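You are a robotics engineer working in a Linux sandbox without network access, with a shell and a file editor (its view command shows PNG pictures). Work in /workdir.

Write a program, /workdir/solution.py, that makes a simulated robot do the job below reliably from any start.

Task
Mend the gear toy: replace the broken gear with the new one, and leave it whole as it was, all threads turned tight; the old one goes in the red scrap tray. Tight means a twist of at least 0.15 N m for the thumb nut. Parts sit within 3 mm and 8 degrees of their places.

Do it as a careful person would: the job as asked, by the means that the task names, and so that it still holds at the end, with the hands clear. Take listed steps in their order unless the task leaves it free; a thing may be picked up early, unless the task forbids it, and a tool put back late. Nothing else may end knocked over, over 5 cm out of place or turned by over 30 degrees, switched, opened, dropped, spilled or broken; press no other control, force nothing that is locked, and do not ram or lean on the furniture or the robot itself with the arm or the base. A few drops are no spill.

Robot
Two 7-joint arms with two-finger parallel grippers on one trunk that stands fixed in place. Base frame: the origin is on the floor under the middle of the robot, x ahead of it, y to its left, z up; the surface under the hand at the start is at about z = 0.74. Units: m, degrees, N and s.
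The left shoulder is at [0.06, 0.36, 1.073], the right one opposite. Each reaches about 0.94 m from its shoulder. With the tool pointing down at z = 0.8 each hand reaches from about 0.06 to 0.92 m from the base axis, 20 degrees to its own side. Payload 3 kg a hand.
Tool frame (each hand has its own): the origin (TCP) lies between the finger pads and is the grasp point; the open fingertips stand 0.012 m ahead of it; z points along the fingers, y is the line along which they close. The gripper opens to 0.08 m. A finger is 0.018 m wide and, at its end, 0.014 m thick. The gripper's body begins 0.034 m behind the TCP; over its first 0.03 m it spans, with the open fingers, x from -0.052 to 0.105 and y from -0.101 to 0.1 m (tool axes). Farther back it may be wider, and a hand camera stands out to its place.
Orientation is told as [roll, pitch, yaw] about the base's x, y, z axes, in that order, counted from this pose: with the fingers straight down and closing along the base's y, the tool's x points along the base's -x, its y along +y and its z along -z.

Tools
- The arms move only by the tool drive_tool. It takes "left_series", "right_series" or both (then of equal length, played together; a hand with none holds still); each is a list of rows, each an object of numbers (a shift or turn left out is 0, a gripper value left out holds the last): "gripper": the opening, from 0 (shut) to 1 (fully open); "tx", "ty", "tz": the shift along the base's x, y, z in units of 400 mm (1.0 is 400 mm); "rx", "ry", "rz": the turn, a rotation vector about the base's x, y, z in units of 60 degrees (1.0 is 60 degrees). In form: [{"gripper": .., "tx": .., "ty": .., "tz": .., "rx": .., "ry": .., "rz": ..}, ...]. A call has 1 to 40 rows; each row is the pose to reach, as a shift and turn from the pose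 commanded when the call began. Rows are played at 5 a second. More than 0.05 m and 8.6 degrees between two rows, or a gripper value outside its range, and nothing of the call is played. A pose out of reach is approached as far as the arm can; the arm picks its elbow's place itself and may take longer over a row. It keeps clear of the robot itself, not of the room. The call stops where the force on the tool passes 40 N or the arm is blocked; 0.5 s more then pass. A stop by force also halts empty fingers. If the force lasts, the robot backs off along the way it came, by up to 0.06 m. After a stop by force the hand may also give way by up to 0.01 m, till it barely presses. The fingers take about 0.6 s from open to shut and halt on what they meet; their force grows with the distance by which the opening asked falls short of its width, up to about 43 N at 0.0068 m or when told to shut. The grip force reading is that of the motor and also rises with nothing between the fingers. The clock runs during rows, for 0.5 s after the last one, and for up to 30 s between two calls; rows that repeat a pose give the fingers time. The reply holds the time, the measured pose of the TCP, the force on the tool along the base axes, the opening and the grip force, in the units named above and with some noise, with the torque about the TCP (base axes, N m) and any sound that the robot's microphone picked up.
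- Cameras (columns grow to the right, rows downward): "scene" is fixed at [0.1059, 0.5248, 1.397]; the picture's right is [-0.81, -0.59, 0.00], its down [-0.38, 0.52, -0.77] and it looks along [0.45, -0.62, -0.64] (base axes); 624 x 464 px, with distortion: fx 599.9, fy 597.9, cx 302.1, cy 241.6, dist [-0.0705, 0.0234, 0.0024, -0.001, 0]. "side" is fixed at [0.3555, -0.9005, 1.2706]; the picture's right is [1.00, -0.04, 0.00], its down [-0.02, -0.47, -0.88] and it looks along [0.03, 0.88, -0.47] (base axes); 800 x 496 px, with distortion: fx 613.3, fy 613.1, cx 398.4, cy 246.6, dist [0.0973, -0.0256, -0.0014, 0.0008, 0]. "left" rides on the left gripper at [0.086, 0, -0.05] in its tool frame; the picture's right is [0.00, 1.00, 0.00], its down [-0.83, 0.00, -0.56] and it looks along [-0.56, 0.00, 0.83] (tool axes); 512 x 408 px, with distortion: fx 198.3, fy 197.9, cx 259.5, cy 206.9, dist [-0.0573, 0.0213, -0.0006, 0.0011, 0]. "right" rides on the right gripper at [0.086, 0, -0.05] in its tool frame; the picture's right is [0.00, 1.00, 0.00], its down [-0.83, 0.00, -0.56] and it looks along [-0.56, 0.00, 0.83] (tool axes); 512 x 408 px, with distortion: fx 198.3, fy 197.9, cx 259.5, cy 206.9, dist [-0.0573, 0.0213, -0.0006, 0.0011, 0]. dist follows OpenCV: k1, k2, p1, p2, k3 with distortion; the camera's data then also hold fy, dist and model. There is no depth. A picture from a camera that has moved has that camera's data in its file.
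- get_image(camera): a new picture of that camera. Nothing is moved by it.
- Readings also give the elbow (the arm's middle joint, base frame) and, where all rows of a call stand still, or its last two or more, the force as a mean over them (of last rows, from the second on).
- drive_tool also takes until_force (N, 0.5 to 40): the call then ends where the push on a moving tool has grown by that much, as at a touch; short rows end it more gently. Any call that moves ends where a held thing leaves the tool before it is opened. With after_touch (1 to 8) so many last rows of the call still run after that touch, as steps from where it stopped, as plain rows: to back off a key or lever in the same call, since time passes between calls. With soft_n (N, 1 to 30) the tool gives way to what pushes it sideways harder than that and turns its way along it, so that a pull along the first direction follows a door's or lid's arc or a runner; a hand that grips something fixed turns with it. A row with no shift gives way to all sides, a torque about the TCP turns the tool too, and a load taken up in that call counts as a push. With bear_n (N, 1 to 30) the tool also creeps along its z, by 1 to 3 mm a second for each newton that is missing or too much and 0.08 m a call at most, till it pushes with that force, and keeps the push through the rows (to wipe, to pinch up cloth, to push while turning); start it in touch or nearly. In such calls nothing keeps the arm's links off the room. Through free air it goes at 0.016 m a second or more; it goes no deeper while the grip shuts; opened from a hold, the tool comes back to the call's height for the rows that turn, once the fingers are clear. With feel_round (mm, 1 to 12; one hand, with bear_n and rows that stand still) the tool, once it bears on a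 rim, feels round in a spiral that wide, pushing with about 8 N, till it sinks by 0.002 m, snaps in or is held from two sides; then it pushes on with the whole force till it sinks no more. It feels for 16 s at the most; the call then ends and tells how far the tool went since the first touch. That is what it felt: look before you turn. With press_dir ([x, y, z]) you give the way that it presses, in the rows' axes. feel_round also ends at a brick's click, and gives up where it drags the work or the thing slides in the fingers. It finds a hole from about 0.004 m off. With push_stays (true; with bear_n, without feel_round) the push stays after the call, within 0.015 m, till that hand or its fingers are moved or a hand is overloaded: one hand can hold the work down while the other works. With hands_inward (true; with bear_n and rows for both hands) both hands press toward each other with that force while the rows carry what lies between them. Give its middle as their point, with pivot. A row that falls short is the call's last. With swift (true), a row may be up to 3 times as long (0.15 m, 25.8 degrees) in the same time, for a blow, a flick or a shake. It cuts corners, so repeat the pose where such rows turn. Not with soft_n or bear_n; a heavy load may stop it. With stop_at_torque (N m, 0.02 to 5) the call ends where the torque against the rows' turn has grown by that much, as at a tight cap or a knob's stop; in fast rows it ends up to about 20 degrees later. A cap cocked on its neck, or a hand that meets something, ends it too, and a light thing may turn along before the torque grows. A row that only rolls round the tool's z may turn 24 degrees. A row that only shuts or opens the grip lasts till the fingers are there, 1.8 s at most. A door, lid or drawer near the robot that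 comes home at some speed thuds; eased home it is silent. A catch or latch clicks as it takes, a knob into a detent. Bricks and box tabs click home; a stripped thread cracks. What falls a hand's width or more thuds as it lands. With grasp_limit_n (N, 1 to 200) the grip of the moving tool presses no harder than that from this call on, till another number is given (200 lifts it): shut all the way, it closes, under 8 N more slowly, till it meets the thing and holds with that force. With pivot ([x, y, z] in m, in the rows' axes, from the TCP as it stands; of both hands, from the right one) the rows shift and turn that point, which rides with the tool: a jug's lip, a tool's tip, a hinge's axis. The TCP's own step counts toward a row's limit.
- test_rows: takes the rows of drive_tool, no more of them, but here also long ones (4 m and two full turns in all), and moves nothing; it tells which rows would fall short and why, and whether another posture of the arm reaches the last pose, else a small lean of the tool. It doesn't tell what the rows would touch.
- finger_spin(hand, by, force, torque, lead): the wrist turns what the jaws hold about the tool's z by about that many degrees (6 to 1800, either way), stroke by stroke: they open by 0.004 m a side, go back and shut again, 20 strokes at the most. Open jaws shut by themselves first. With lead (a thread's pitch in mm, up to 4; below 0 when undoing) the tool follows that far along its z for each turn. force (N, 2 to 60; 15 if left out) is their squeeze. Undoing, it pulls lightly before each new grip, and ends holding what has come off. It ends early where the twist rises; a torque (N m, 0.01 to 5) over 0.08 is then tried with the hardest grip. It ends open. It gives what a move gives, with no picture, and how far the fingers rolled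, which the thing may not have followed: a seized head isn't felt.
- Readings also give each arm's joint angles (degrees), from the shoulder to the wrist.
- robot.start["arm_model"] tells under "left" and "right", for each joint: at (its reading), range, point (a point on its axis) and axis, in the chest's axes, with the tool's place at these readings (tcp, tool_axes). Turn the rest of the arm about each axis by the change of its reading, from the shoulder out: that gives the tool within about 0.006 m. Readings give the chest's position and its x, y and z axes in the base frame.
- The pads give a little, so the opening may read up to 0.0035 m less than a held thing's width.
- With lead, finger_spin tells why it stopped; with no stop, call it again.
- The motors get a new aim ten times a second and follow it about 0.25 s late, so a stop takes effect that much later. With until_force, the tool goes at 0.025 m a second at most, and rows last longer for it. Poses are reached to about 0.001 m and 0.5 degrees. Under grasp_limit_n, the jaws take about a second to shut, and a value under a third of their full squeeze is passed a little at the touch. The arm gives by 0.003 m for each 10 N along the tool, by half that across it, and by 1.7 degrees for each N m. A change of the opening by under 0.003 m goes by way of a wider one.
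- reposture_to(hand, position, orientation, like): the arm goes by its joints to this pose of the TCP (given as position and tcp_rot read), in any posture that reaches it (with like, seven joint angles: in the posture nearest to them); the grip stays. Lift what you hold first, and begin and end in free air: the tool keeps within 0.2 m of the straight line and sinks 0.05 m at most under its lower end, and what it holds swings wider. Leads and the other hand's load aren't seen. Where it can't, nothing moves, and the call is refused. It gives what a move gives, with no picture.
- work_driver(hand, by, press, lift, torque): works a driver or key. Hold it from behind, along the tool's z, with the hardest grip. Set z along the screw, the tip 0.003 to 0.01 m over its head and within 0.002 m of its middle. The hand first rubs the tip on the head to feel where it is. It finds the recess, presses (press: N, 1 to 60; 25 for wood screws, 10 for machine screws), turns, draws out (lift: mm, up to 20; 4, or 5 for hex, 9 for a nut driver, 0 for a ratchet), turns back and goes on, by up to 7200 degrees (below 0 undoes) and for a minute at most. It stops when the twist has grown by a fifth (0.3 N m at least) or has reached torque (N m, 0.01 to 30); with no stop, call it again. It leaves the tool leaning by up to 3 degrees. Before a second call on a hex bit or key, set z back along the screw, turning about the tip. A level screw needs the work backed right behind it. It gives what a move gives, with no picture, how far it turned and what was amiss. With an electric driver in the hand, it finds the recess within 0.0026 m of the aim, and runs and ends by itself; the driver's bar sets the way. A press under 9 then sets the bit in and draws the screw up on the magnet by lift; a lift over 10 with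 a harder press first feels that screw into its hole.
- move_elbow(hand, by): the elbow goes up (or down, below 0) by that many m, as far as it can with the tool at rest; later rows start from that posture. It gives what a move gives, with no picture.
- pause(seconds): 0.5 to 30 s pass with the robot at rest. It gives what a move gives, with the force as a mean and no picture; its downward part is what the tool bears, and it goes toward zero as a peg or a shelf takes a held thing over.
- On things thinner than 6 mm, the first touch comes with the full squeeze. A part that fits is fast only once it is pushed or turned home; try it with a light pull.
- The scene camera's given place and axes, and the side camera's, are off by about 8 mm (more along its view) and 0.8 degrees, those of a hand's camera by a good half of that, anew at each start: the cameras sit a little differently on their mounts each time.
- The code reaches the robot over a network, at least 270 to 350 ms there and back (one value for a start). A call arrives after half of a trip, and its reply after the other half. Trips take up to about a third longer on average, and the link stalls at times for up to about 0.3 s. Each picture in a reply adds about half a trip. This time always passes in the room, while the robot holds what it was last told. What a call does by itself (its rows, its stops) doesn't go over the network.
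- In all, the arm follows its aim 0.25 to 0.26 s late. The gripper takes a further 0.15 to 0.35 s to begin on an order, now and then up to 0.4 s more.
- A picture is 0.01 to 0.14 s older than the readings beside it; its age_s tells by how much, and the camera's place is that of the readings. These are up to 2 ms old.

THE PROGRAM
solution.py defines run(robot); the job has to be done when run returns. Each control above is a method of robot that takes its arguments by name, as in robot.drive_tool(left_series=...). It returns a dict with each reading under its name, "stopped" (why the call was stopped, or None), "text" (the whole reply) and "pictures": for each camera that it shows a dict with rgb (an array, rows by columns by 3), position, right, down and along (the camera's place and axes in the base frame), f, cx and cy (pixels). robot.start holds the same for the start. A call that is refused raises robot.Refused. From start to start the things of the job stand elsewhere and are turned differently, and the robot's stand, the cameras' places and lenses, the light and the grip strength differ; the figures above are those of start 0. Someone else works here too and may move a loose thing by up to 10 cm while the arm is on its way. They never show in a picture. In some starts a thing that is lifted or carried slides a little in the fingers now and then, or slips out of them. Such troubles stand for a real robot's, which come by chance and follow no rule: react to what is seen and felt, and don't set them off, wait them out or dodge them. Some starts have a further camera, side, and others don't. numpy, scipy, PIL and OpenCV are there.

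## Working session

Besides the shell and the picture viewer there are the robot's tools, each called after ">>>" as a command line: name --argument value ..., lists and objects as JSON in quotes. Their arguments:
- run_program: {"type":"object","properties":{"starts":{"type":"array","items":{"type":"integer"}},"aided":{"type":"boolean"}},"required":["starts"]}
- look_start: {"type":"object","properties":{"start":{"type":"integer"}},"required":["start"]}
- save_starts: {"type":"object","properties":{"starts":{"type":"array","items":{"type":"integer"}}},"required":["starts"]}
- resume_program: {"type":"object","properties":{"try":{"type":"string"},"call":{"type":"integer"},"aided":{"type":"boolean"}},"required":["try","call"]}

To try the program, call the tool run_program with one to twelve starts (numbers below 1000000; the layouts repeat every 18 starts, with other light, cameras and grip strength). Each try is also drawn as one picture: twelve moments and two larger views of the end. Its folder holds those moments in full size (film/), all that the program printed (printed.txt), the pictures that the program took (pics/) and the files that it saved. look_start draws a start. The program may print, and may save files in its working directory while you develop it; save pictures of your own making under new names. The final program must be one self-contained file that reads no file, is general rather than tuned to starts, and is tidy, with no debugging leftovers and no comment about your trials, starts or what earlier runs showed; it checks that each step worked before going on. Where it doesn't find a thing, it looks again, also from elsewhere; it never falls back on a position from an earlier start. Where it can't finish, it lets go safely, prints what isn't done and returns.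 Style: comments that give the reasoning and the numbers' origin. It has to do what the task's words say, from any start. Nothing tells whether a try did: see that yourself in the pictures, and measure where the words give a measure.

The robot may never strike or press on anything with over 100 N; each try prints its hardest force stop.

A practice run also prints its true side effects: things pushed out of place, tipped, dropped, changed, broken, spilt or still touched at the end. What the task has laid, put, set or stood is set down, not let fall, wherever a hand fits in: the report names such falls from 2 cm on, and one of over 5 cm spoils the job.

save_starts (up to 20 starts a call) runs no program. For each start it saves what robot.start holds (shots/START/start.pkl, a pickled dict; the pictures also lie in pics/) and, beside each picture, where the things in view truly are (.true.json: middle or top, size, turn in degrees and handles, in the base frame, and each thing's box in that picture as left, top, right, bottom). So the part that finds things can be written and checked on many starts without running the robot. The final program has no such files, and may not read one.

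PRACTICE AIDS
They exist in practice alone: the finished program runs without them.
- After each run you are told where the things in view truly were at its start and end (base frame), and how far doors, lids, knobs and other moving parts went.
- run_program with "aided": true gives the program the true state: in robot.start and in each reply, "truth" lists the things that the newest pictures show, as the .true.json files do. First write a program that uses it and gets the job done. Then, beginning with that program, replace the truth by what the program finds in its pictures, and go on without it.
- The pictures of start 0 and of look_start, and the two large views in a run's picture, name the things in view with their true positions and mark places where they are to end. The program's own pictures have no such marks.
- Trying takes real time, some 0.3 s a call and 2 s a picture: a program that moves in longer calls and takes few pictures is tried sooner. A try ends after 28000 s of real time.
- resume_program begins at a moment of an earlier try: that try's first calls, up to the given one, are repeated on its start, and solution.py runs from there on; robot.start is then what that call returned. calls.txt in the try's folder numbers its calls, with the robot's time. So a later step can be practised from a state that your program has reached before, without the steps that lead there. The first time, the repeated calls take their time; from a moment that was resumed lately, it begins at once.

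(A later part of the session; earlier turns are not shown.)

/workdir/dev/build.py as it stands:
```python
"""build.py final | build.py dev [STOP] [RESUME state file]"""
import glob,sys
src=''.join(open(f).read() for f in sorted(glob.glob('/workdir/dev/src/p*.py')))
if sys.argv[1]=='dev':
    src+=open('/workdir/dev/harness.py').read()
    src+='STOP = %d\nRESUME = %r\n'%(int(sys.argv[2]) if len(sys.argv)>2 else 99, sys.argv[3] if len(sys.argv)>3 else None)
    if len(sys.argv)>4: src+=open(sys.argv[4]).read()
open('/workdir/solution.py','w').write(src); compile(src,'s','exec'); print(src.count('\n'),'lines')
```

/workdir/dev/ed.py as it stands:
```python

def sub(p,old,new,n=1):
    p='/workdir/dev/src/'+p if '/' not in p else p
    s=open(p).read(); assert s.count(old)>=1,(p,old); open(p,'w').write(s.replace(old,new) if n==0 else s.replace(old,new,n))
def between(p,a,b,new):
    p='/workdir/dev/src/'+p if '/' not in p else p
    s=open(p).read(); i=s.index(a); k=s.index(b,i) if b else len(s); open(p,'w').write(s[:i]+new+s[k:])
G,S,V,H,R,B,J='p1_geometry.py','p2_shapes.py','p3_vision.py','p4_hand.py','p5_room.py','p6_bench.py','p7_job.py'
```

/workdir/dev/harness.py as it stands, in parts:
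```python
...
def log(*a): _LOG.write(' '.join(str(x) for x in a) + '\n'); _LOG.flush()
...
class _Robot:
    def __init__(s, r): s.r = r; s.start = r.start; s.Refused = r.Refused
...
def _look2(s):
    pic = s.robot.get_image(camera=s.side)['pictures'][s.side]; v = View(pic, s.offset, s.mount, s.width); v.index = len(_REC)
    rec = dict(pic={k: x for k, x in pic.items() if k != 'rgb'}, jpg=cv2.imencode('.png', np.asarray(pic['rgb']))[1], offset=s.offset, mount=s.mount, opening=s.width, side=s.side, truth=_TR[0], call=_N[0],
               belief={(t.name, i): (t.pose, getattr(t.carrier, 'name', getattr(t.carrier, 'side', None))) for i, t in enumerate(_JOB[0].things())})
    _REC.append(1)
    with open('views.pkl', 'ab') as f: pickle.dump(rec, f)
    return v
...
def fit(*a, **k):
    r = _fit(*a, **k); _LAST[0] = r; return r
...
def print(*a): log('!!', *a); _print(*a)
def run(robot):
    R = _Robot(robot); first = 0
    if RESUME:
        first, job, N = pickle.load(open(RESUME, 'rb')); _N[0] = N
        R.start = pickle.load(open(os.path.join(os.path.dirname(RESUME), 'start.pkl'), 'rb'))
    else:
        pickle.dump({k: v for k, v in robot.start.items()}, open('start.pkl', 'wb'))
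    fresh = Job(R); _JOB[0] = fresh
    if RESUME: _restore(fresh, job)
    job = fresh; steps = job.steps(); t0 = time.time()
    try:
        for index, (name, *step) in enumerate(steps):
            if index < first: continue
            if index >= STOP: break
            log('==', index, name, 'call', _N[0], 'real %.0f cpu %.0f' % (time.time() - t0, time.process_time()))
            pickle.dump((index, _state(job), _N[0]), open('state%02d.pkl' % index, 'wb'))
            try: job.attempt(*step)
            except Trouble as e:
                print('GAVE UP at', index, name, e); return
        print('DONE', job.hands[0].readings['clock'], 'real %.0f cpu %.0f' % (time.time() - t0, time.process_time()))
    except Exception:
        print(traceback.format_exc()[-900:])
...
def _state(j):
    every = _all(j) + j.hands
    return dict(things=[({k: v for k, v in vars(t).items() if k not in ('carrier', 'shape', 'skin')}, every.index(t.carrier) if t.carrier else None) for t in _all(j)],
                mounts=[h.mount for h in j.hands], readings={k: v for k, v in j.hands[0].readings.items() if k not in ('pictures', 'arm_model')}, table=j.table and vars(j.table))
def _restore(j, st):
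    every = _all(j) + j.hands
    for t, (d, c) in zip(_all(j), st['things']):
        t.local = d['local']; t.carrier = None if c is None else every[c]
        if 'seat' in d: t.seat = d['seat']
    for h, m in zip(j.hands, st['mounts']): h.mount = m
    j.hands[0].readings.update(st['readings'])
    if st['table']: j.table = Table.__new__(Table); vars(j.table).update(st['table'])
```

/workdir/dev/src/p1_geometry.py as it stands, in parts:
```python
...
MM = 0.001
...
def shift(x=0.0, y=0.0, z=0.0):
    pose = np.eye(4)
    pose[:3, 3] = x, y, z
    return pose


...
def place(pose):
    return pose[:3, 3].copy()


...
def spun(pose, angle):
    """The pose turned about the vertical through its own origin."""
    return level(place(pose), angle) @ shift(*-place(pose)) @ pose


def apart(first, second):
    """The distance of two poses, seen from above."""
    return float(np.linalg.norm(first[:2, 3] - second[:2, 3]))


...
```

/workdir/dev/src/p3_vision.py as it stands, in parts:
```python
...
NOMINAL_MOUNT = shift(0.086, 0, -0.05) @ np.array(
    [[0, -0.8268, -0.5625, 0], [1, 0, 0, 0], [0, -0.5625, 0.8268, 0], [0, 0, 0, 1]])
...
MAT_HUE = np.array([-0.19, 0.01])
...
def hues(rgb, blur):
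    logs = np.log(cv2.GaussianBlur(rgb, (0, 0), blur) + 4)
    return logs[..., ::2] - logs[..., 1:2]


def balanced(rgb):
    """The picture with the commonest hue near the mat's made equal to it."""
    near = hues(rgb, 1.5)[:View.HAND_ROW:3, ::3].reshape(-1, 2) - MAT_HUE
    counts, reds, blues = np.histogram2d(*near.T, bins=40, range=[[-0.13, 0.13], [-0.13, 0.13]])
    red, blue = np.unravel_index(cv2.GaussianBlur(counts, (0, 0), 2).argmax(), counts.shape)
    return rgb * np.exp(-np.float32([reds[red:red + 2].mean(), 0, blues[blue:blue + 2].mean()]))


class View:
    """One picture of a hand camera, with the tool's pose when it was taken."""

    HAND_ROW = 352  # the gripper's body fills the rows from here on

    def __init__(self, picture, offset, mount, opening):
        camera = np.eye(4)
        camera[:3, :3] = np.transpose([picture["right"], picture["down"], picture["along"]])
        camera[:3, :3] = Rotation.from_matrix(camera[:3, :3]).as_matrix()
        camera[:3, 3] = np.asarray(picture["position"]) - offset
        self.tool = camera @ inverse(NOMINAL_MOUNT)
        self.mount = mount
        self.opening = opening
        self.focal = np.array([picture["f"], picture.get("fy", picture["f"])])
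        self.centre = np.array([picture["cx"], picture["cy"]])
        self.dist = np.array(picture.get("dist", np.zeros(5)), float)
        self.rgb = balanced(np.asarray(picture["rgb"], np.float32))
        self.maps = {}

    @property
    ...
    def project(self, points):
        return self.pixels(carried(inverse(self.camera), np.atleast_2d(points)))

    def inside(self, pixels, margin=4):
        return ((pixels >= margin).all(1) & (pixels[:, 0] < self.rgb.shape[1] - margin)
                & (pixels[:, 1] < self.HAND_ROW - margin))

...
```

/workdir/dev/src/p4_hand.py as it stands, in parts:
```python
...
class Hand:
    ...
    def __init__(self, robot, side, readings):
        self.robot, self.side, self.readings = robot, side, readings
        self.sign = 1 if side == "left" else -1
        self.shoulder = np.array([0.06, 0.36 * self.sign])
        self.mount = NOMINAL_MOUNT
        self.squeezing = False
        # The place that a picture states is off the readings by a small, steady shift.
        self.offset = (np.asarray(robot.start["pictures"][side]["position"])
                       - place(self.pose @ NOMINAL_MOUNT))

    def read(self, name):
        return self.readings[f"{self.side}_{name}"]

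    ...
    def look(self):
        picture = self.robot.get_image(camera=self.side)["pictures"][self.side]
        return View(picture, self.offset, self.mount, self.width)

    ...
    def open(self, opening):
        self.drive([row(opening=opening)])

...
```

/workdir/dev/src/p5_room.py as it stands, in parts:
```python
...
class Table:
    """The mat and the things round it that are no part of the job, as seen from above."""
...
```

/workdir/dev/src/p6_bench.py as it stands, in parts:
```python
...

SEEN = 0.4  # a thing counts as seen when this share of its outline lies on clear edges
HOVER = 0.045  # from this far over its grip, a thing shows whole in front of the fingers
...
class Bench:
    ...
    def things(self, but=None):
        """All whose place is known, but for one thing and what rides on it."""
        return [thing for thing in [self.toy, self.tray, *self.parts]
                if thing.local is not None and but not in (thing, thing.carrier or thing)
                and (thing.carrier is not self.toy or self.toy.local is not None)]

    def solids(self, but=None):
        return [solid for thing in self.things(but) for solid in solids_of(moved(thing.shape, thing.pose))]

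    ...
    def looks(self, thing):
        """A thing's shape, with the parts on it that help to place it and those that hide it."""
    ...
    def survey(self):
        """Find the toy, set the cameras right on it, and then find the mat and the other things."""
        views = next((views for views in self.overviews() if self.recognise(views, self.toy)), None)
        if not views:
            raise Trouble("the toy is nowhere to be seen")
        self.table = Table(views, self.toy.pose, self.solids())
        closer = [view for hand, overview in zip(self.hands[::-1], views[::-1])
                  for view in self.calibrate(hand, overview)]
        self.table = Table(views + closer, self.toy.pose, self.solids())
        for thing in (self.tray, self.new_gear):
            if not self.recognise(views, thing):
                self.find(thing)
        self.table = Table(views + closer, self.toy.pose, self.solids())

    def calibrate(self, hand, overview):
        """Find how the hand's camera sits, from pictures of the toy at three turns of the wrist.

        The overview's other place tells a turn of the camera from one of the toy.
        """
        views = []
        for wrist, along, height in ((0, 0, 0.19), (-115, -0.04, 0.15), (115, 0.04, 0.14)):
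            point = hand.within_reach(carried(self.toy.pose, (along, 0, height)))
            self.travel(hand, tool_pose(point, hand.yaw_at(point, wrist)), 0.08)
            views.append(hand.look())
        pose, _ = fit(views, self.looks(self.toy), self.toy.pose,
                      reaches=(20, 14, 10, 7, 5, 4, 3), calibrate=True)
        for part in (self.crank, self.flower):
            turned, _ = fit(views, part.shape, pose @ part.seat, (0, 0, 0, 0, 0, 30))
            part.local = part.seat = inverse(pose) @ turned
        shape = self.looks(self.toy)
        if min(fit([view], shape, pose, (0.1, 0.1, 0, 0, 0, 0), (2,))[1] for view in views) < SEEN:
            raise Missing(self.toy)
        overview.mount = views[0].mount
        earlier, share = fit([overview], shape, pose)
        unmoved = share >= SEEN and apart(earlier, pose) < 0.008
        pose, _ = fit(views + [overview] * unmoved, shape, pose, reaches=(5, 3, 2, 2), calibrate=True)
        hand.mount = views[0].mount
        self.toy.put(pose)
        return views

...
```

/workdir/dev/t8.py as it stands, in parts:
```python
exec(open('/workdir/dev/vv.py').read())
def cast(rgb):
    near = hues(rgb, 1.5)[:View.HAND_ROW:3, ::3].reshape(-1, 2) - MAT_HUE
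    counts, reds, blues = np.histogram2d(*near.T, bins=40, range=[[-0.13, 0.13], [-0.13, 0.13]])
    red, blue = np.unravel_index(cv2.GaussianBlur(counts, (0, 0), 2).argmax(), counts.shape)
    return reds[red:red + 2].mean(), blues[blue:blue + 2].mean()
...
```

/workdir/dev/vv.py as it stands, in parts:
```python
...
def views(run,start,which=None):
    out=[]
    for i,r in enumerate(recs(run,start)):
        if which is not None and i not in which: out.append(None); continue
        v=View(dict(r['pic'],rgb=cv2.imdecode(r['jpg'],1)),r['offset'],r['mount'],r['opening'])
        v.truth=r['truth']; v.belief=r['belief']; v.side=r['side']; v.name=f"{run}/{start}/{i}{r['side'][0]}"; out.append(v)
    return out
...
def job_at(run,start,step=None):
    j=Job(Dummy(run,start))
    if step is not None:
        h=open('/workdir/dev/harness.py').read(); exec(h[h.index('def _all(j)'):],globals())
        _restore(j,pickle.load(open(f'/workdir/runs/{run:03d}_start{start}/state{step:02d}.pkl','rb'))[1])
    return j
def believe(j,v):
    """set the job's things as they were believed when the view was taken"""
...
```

```bash
cd /workdir; cp -r dev/src dev/src_037; cat > dev/e1.py <<'E'
exec(open('dev/ed.py').read())
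between(V,'def balanced(rgb):','class View:','')
sub(V,'def __init__(self, picture, offset, mount, opening):','def __init__(self, picture, offset, mount, opening, cast):')
sub(V,'''        self.rgb = balanced(np.asarray(picture["rgb"], np.float32))
        self.maps = {}
''','''        self.raw = np.asarray(picture["rgb"], np.float32)
        self.balance(cast)

    def balance(self, usual):
        """Take out the colour cast: the commonest hue near the mat's is made equal to it.

        Once the camera's usual cast is known, the search keeps near it, as the floor's hue
        is only 0.1 off the mat's.
        """
        centre, width = (np.zeros(2), 0.15) if usual is None else (usual, 0.06)
        near = hues(self.raw, 1.5)[:self.HAND_ROW:3, ::3].reshape(-1, 2) - MAT_HUE - centre
        counts, edges, _ = np.histogram2d(*near.T, bins=40, range=[[-width, width]] * 2)
        counts = cv2.GaussianBlur(counts, (0, 0), 0.25 / width)
        peak = np.array(np.unravel_index(counts.argmax(), counts.shape))
        self.cast = centre + (edges[peak] + width / 40) * (0 < peak.min() and peak.max() < 39)
        self.rgb = self.raw * np.exp(-np.float32([self.cast[0], 0, self.cast[1]]))
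        self.maps = {}
''')
sub(H,'''        self.mount = NOMINAL_MOUNT
''','''        self.mount, self.cast = NOMINAL_MOUNT, None
''')
sub(H,'self.mount, self.width)','self.mount, self.width, self.cast)')
sub(B,'''        self.table = Table(views, self.toy.pose, self.solids())
        closer''','''        closer''')
sub(B,'''            views.append(hand.look())
        pose, _ = fit''','''            views.append(hand.look())
        hand.cast = np.median([view.cast for view in views], axis=0)
        for view in views + [overview]:
            view.balance(hand.cast)
        pose, _ = fit''')
sub('dev/harness.py',"v = View(pic, s.offset, s.mount, s.width)","v = View(pic, s.offset, s.mount, s.width, s.cast)")
sub('dev/harness.py',"opening=s.width, side","opening=s.width, cast=s.cast, side")
sub('dev/harness.py',"""    if RESUME:
        first, job, N = pickle.load(open(RESUME, 'rb')); _N[0] = N
""","""    global RESUME
    if 'arm_model' in robot.start and robot.start['clock'] < 0.1: RESUME = None
    if RESUME:
        RESUME = min(RESUME.split(','), key=lambda f: abs(pickle.load(open(f, 'rb'))[1]['readings']['clock'] - robot.start.get('clock', 0)))
        log('resume', RESUME, robot.start.get('clock'), list(robot.start))
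        first, job, N = pickle.load(open(RESUME, 'rb')); _N[0] = N
        pickle.dump(pickle.load(open(os.path.join(os.path.dirname(RESUME), 'start.pkl'), 'rb')), open('start.pkl', 'wb'))
""")
sub('dev/harness.py',"mounts=[h.mount for h in j.hands],","mounts=[h.mount for h in j.hands], casts=[h.cast for h in j.hands],")
sub('dev/harness.py',"    j.hands[0].readings.update(st['readings'])","    for h, c in zip(j.hands, st.get('casts', [None, None])): h.cast = c\n    j.hands[0].readings.update(st['readings'])")
sub('dev/vv.py',"r['mount'],r['opening'])","r['mount'],r['opening'],r.get('cast'))")
E
python3 dev/e1.py; cat > dev/t9.py <<'E'
exec(open('/workdir/dev/vv.py').read())
rng=np.random.default_rng(0)
import collections
res=collections.defaultdict(list)
for run,s in ((37,15),(37,11)):
    vs=views(run,s); j=job_at(run,s)
    for i,v in enumerate(vs[8:28],8):
        believe(j,v)
        for t in j.things():
            if t.carrier is not None and t.carrier is not j.tray: continue
            px=v.project(place(t.pose))
            d=np.linalg.norm(place(v.tool)-place(t.pose))
            if not v.inside(px)[0] or d>0.18: continue
            spread=(30,30,0,0,0,30 if t.period else 0)
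            ref,sh=fit([v],j.looks(t),t.pose,spread)
            res[t.name,'ref'].append(sh)
            for k in range(12):
                a=rng.uniform(0,6.3); r=rng.uniform(3,40)*MM
                p,sh=fit([v],j.looks(t),spun(shift(r*np.cos(a),r*np.sin(a))@ref,rng.normal()*5),spread)
                res[t.name,'good' if apart(p,ref)<1.5*MM else 'near' if apart(p,ref)<4*MM else 'bad'].append(sh)
for k in sorted(res): print(k,len(res[k]),np.round(np.percentile(res[k],[0,10,50,90,100]),2))
E
time python3 dev/t9.py
```

```text
('broken gear', 'bad') 12 [0.02 0.03 0.07 0.09 0.13]
('broken gear', 'ref') 1 [0.39 0.39 0.39 0.39 0.39]
('cover', 'bad') 33 [0.   0.01 0.03 0.06 0.13]
('cover', 'good') 13 [0.18 0.34 0.41 0.42 0.43]
('cover', 'near') 2 [0.29 0.29 0.29 0.3  0.3 ]
('cover', 'ref') 4 [0.34 0.36 0.41 0.42 0.43]
('crank', 'bad') 73 [0.   0.   0.01 0.11 0.49]
('crank', 'good') 22 [0.35 0.38 0.66 0.93 0.95]
('crank', 'near') 1 [0.04 0.04 0.04 0.04 0.04]
('crank', 'ref') 8 [0.   0.43 0.75 0.94 0.95]
('flower wheel', 'bad') 31 [0.01 0.02 0.06 0.12 0.17]
('flower wheel', 'good') 17 [0.43 0.45 0.68 0.94 0.94]
('flower wheel', 'ref') 4 [0.45 0.52 0.8  0.93 0.93]
('new gear', 'bad') 107 [0.   0.   0.06 0.17 0.3 ]
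('new gear', 'good') 12 [0.16 0.56 0.64 0.72 0.73]
('new gear', 'near') 1 [0.19 0.19 0.19 0.19 0.19]
('new gear', 'ref') 10 [0.   0.   0.37 0.67 0.7 ]
('scrap tray', 'bad') 42 [0.   0.   0.02 0.06 0.48]
('scrap tray', 'good') 16 [0.4  0.53 0.68 0.78 0.79]
('scrap tray', 'near') 2 [0.11 0.12 0.15 0.17 0.18]
('scrap tray', 'ref') 5 [0.38 0.47 0.69 0.8  0.81]
('thumb nut', 'bad') 128 [0.   0.   0.03 0.15 0.31]
('thumb nut', 'good') 14 [0.2  0.24 0.33 0.69 0.85]
('thumb nut', 'near') 2 [0.   0.04 0.19 0.34 0.38]
('thumb nut', 'ref') 12 [0.   0.02 0.44 0.73 0.83]
('toy', 'bad') 200 [0.   0.01 0.05 0.14 0.59]
('toy', 'good') 82 [0.04 0.51 0.82 0.95 0.97]
('toy', 'near') 6 [0.05 0.11 0.28 0.5  0.5 ]
('toy', 'ref') 24 [0.39 0.52 0.82 0.94 0.97]
real	0m34.576s
user	0m33.388s
sys	0m0.715s
```

```bash
cd /workdir; cat > dev/e1.py <<'E'
exec(open('dev/ed.py').read())
sub(B,'SEEN = 0.4 ','SEEN = 0.25 ')
E
python3 dev/e1.py; python3 dev/build.py dev 99 /workdir/runs/037_start15/state06.pkl,/workdir/runs/037_start11/state06.pkl
```

```text
1597 lines
```

>>> resume_program --try "037_start15" --call 176 --aided true

```text
start 15: the program ran to its end; ended at 911 s after 195 calls; force stops 0; side effects: none; picture: runs/038_start15/film.png
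truly, at the start (base frame, m): gear toy base middle [0.38, -0.089, 0.777], turned -90.0 degrees; crank gear middle [0.38, -0.047, 0.788], turned -75.0 degrees; flower gear middle [0.381, -0.131, 0.788], turned -75.0 degrees; new gear middle [0.494, -0.236, 0.759], turned 116.0 degrees; gear cover middle [0.38, -0.089, 0.795], turned -90.0 degrees; thumb nut middle [0.38, -0.005, 0.801], turned -90.0 degrees; thumb nut middle [0.381, -0.173, 0.801], turned -90.0 degrees; crank middle [0.383, -0.058, 0.819], turned -75.0 degrees; flower wheel middle [0.381, -0.133, 0.816], turned -75.0 degrees; broken gear middle [0.383, -0.089, 0.778], turned -90.0 degrees; scrap top [0.474, 0.161, 0.753], turned -90.0 degrees; red scrap tray middle [0.474, 0.161, 0.761], turned -90.0 degrees; gear toy leaflet middle [0.743, 0.01, 0.873], turned -87.0 degrees; repair board middle [0.396, -0.11, 0.744], turned -90.0 degrees; sample pot plant middle [0.874, -0.44, 0.851], turned -90.0 degrees; tennis ball middle [0.634, 0.42, 0.777], turned 101.0 degrees
truly, at the end (base frame, m): gear toy base middle [0.381, -0.091, 0.777], turned -90.0 degrees; crank gear middle [0.381, -0.048, 0.788], turned -76.0 degrees; flower gear middle [0.381, -0.133, 0.788], turned -74.0 degrees; new gear middle [0.381, -0.091, 0.778], turned 135.0 degrees; gear cover middle [0.381, -0.09, 0.795], turned -90.0 degrees; thumb nut middle [0.38, -0.007, 0.801], turned 9.0 degrees; thumb nut middle [0.381, -0.175, 0.801], turned -93.0 degrees; crank middle [0.384, -0.059, 0.819], turned -73.0 degrees; flower wheel middle [0.381, -0.135, 0.816], turned -75.0 degrees; broken gear middle [0.478, 0.163, 0.763], turned -59.0 degrees; scrap top [0.475, 0.161, 0.753], turned -90.0 degrees; repair board middle [0.396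, -0.11, 0.744], turned -90.0 degrees; red scrap tray middle [0.475, 0.161, 0.761], turned -90.0 degrees; tennis ball middle [0.634, 0.42, 0.777], turned 101.0 degrees; white odds dish middle [0.634, 0.42, 0.751], turned -78.0 degrees; gear toy leaflet middle [0.743, 0.01, 0.873], turned -87.0 degrees
DONE 911.0 real 525 cpu 13
```

```bash
cd /workdir; ls runs | tail -3
```

```text
037_start11
037_start15
038_start15
```

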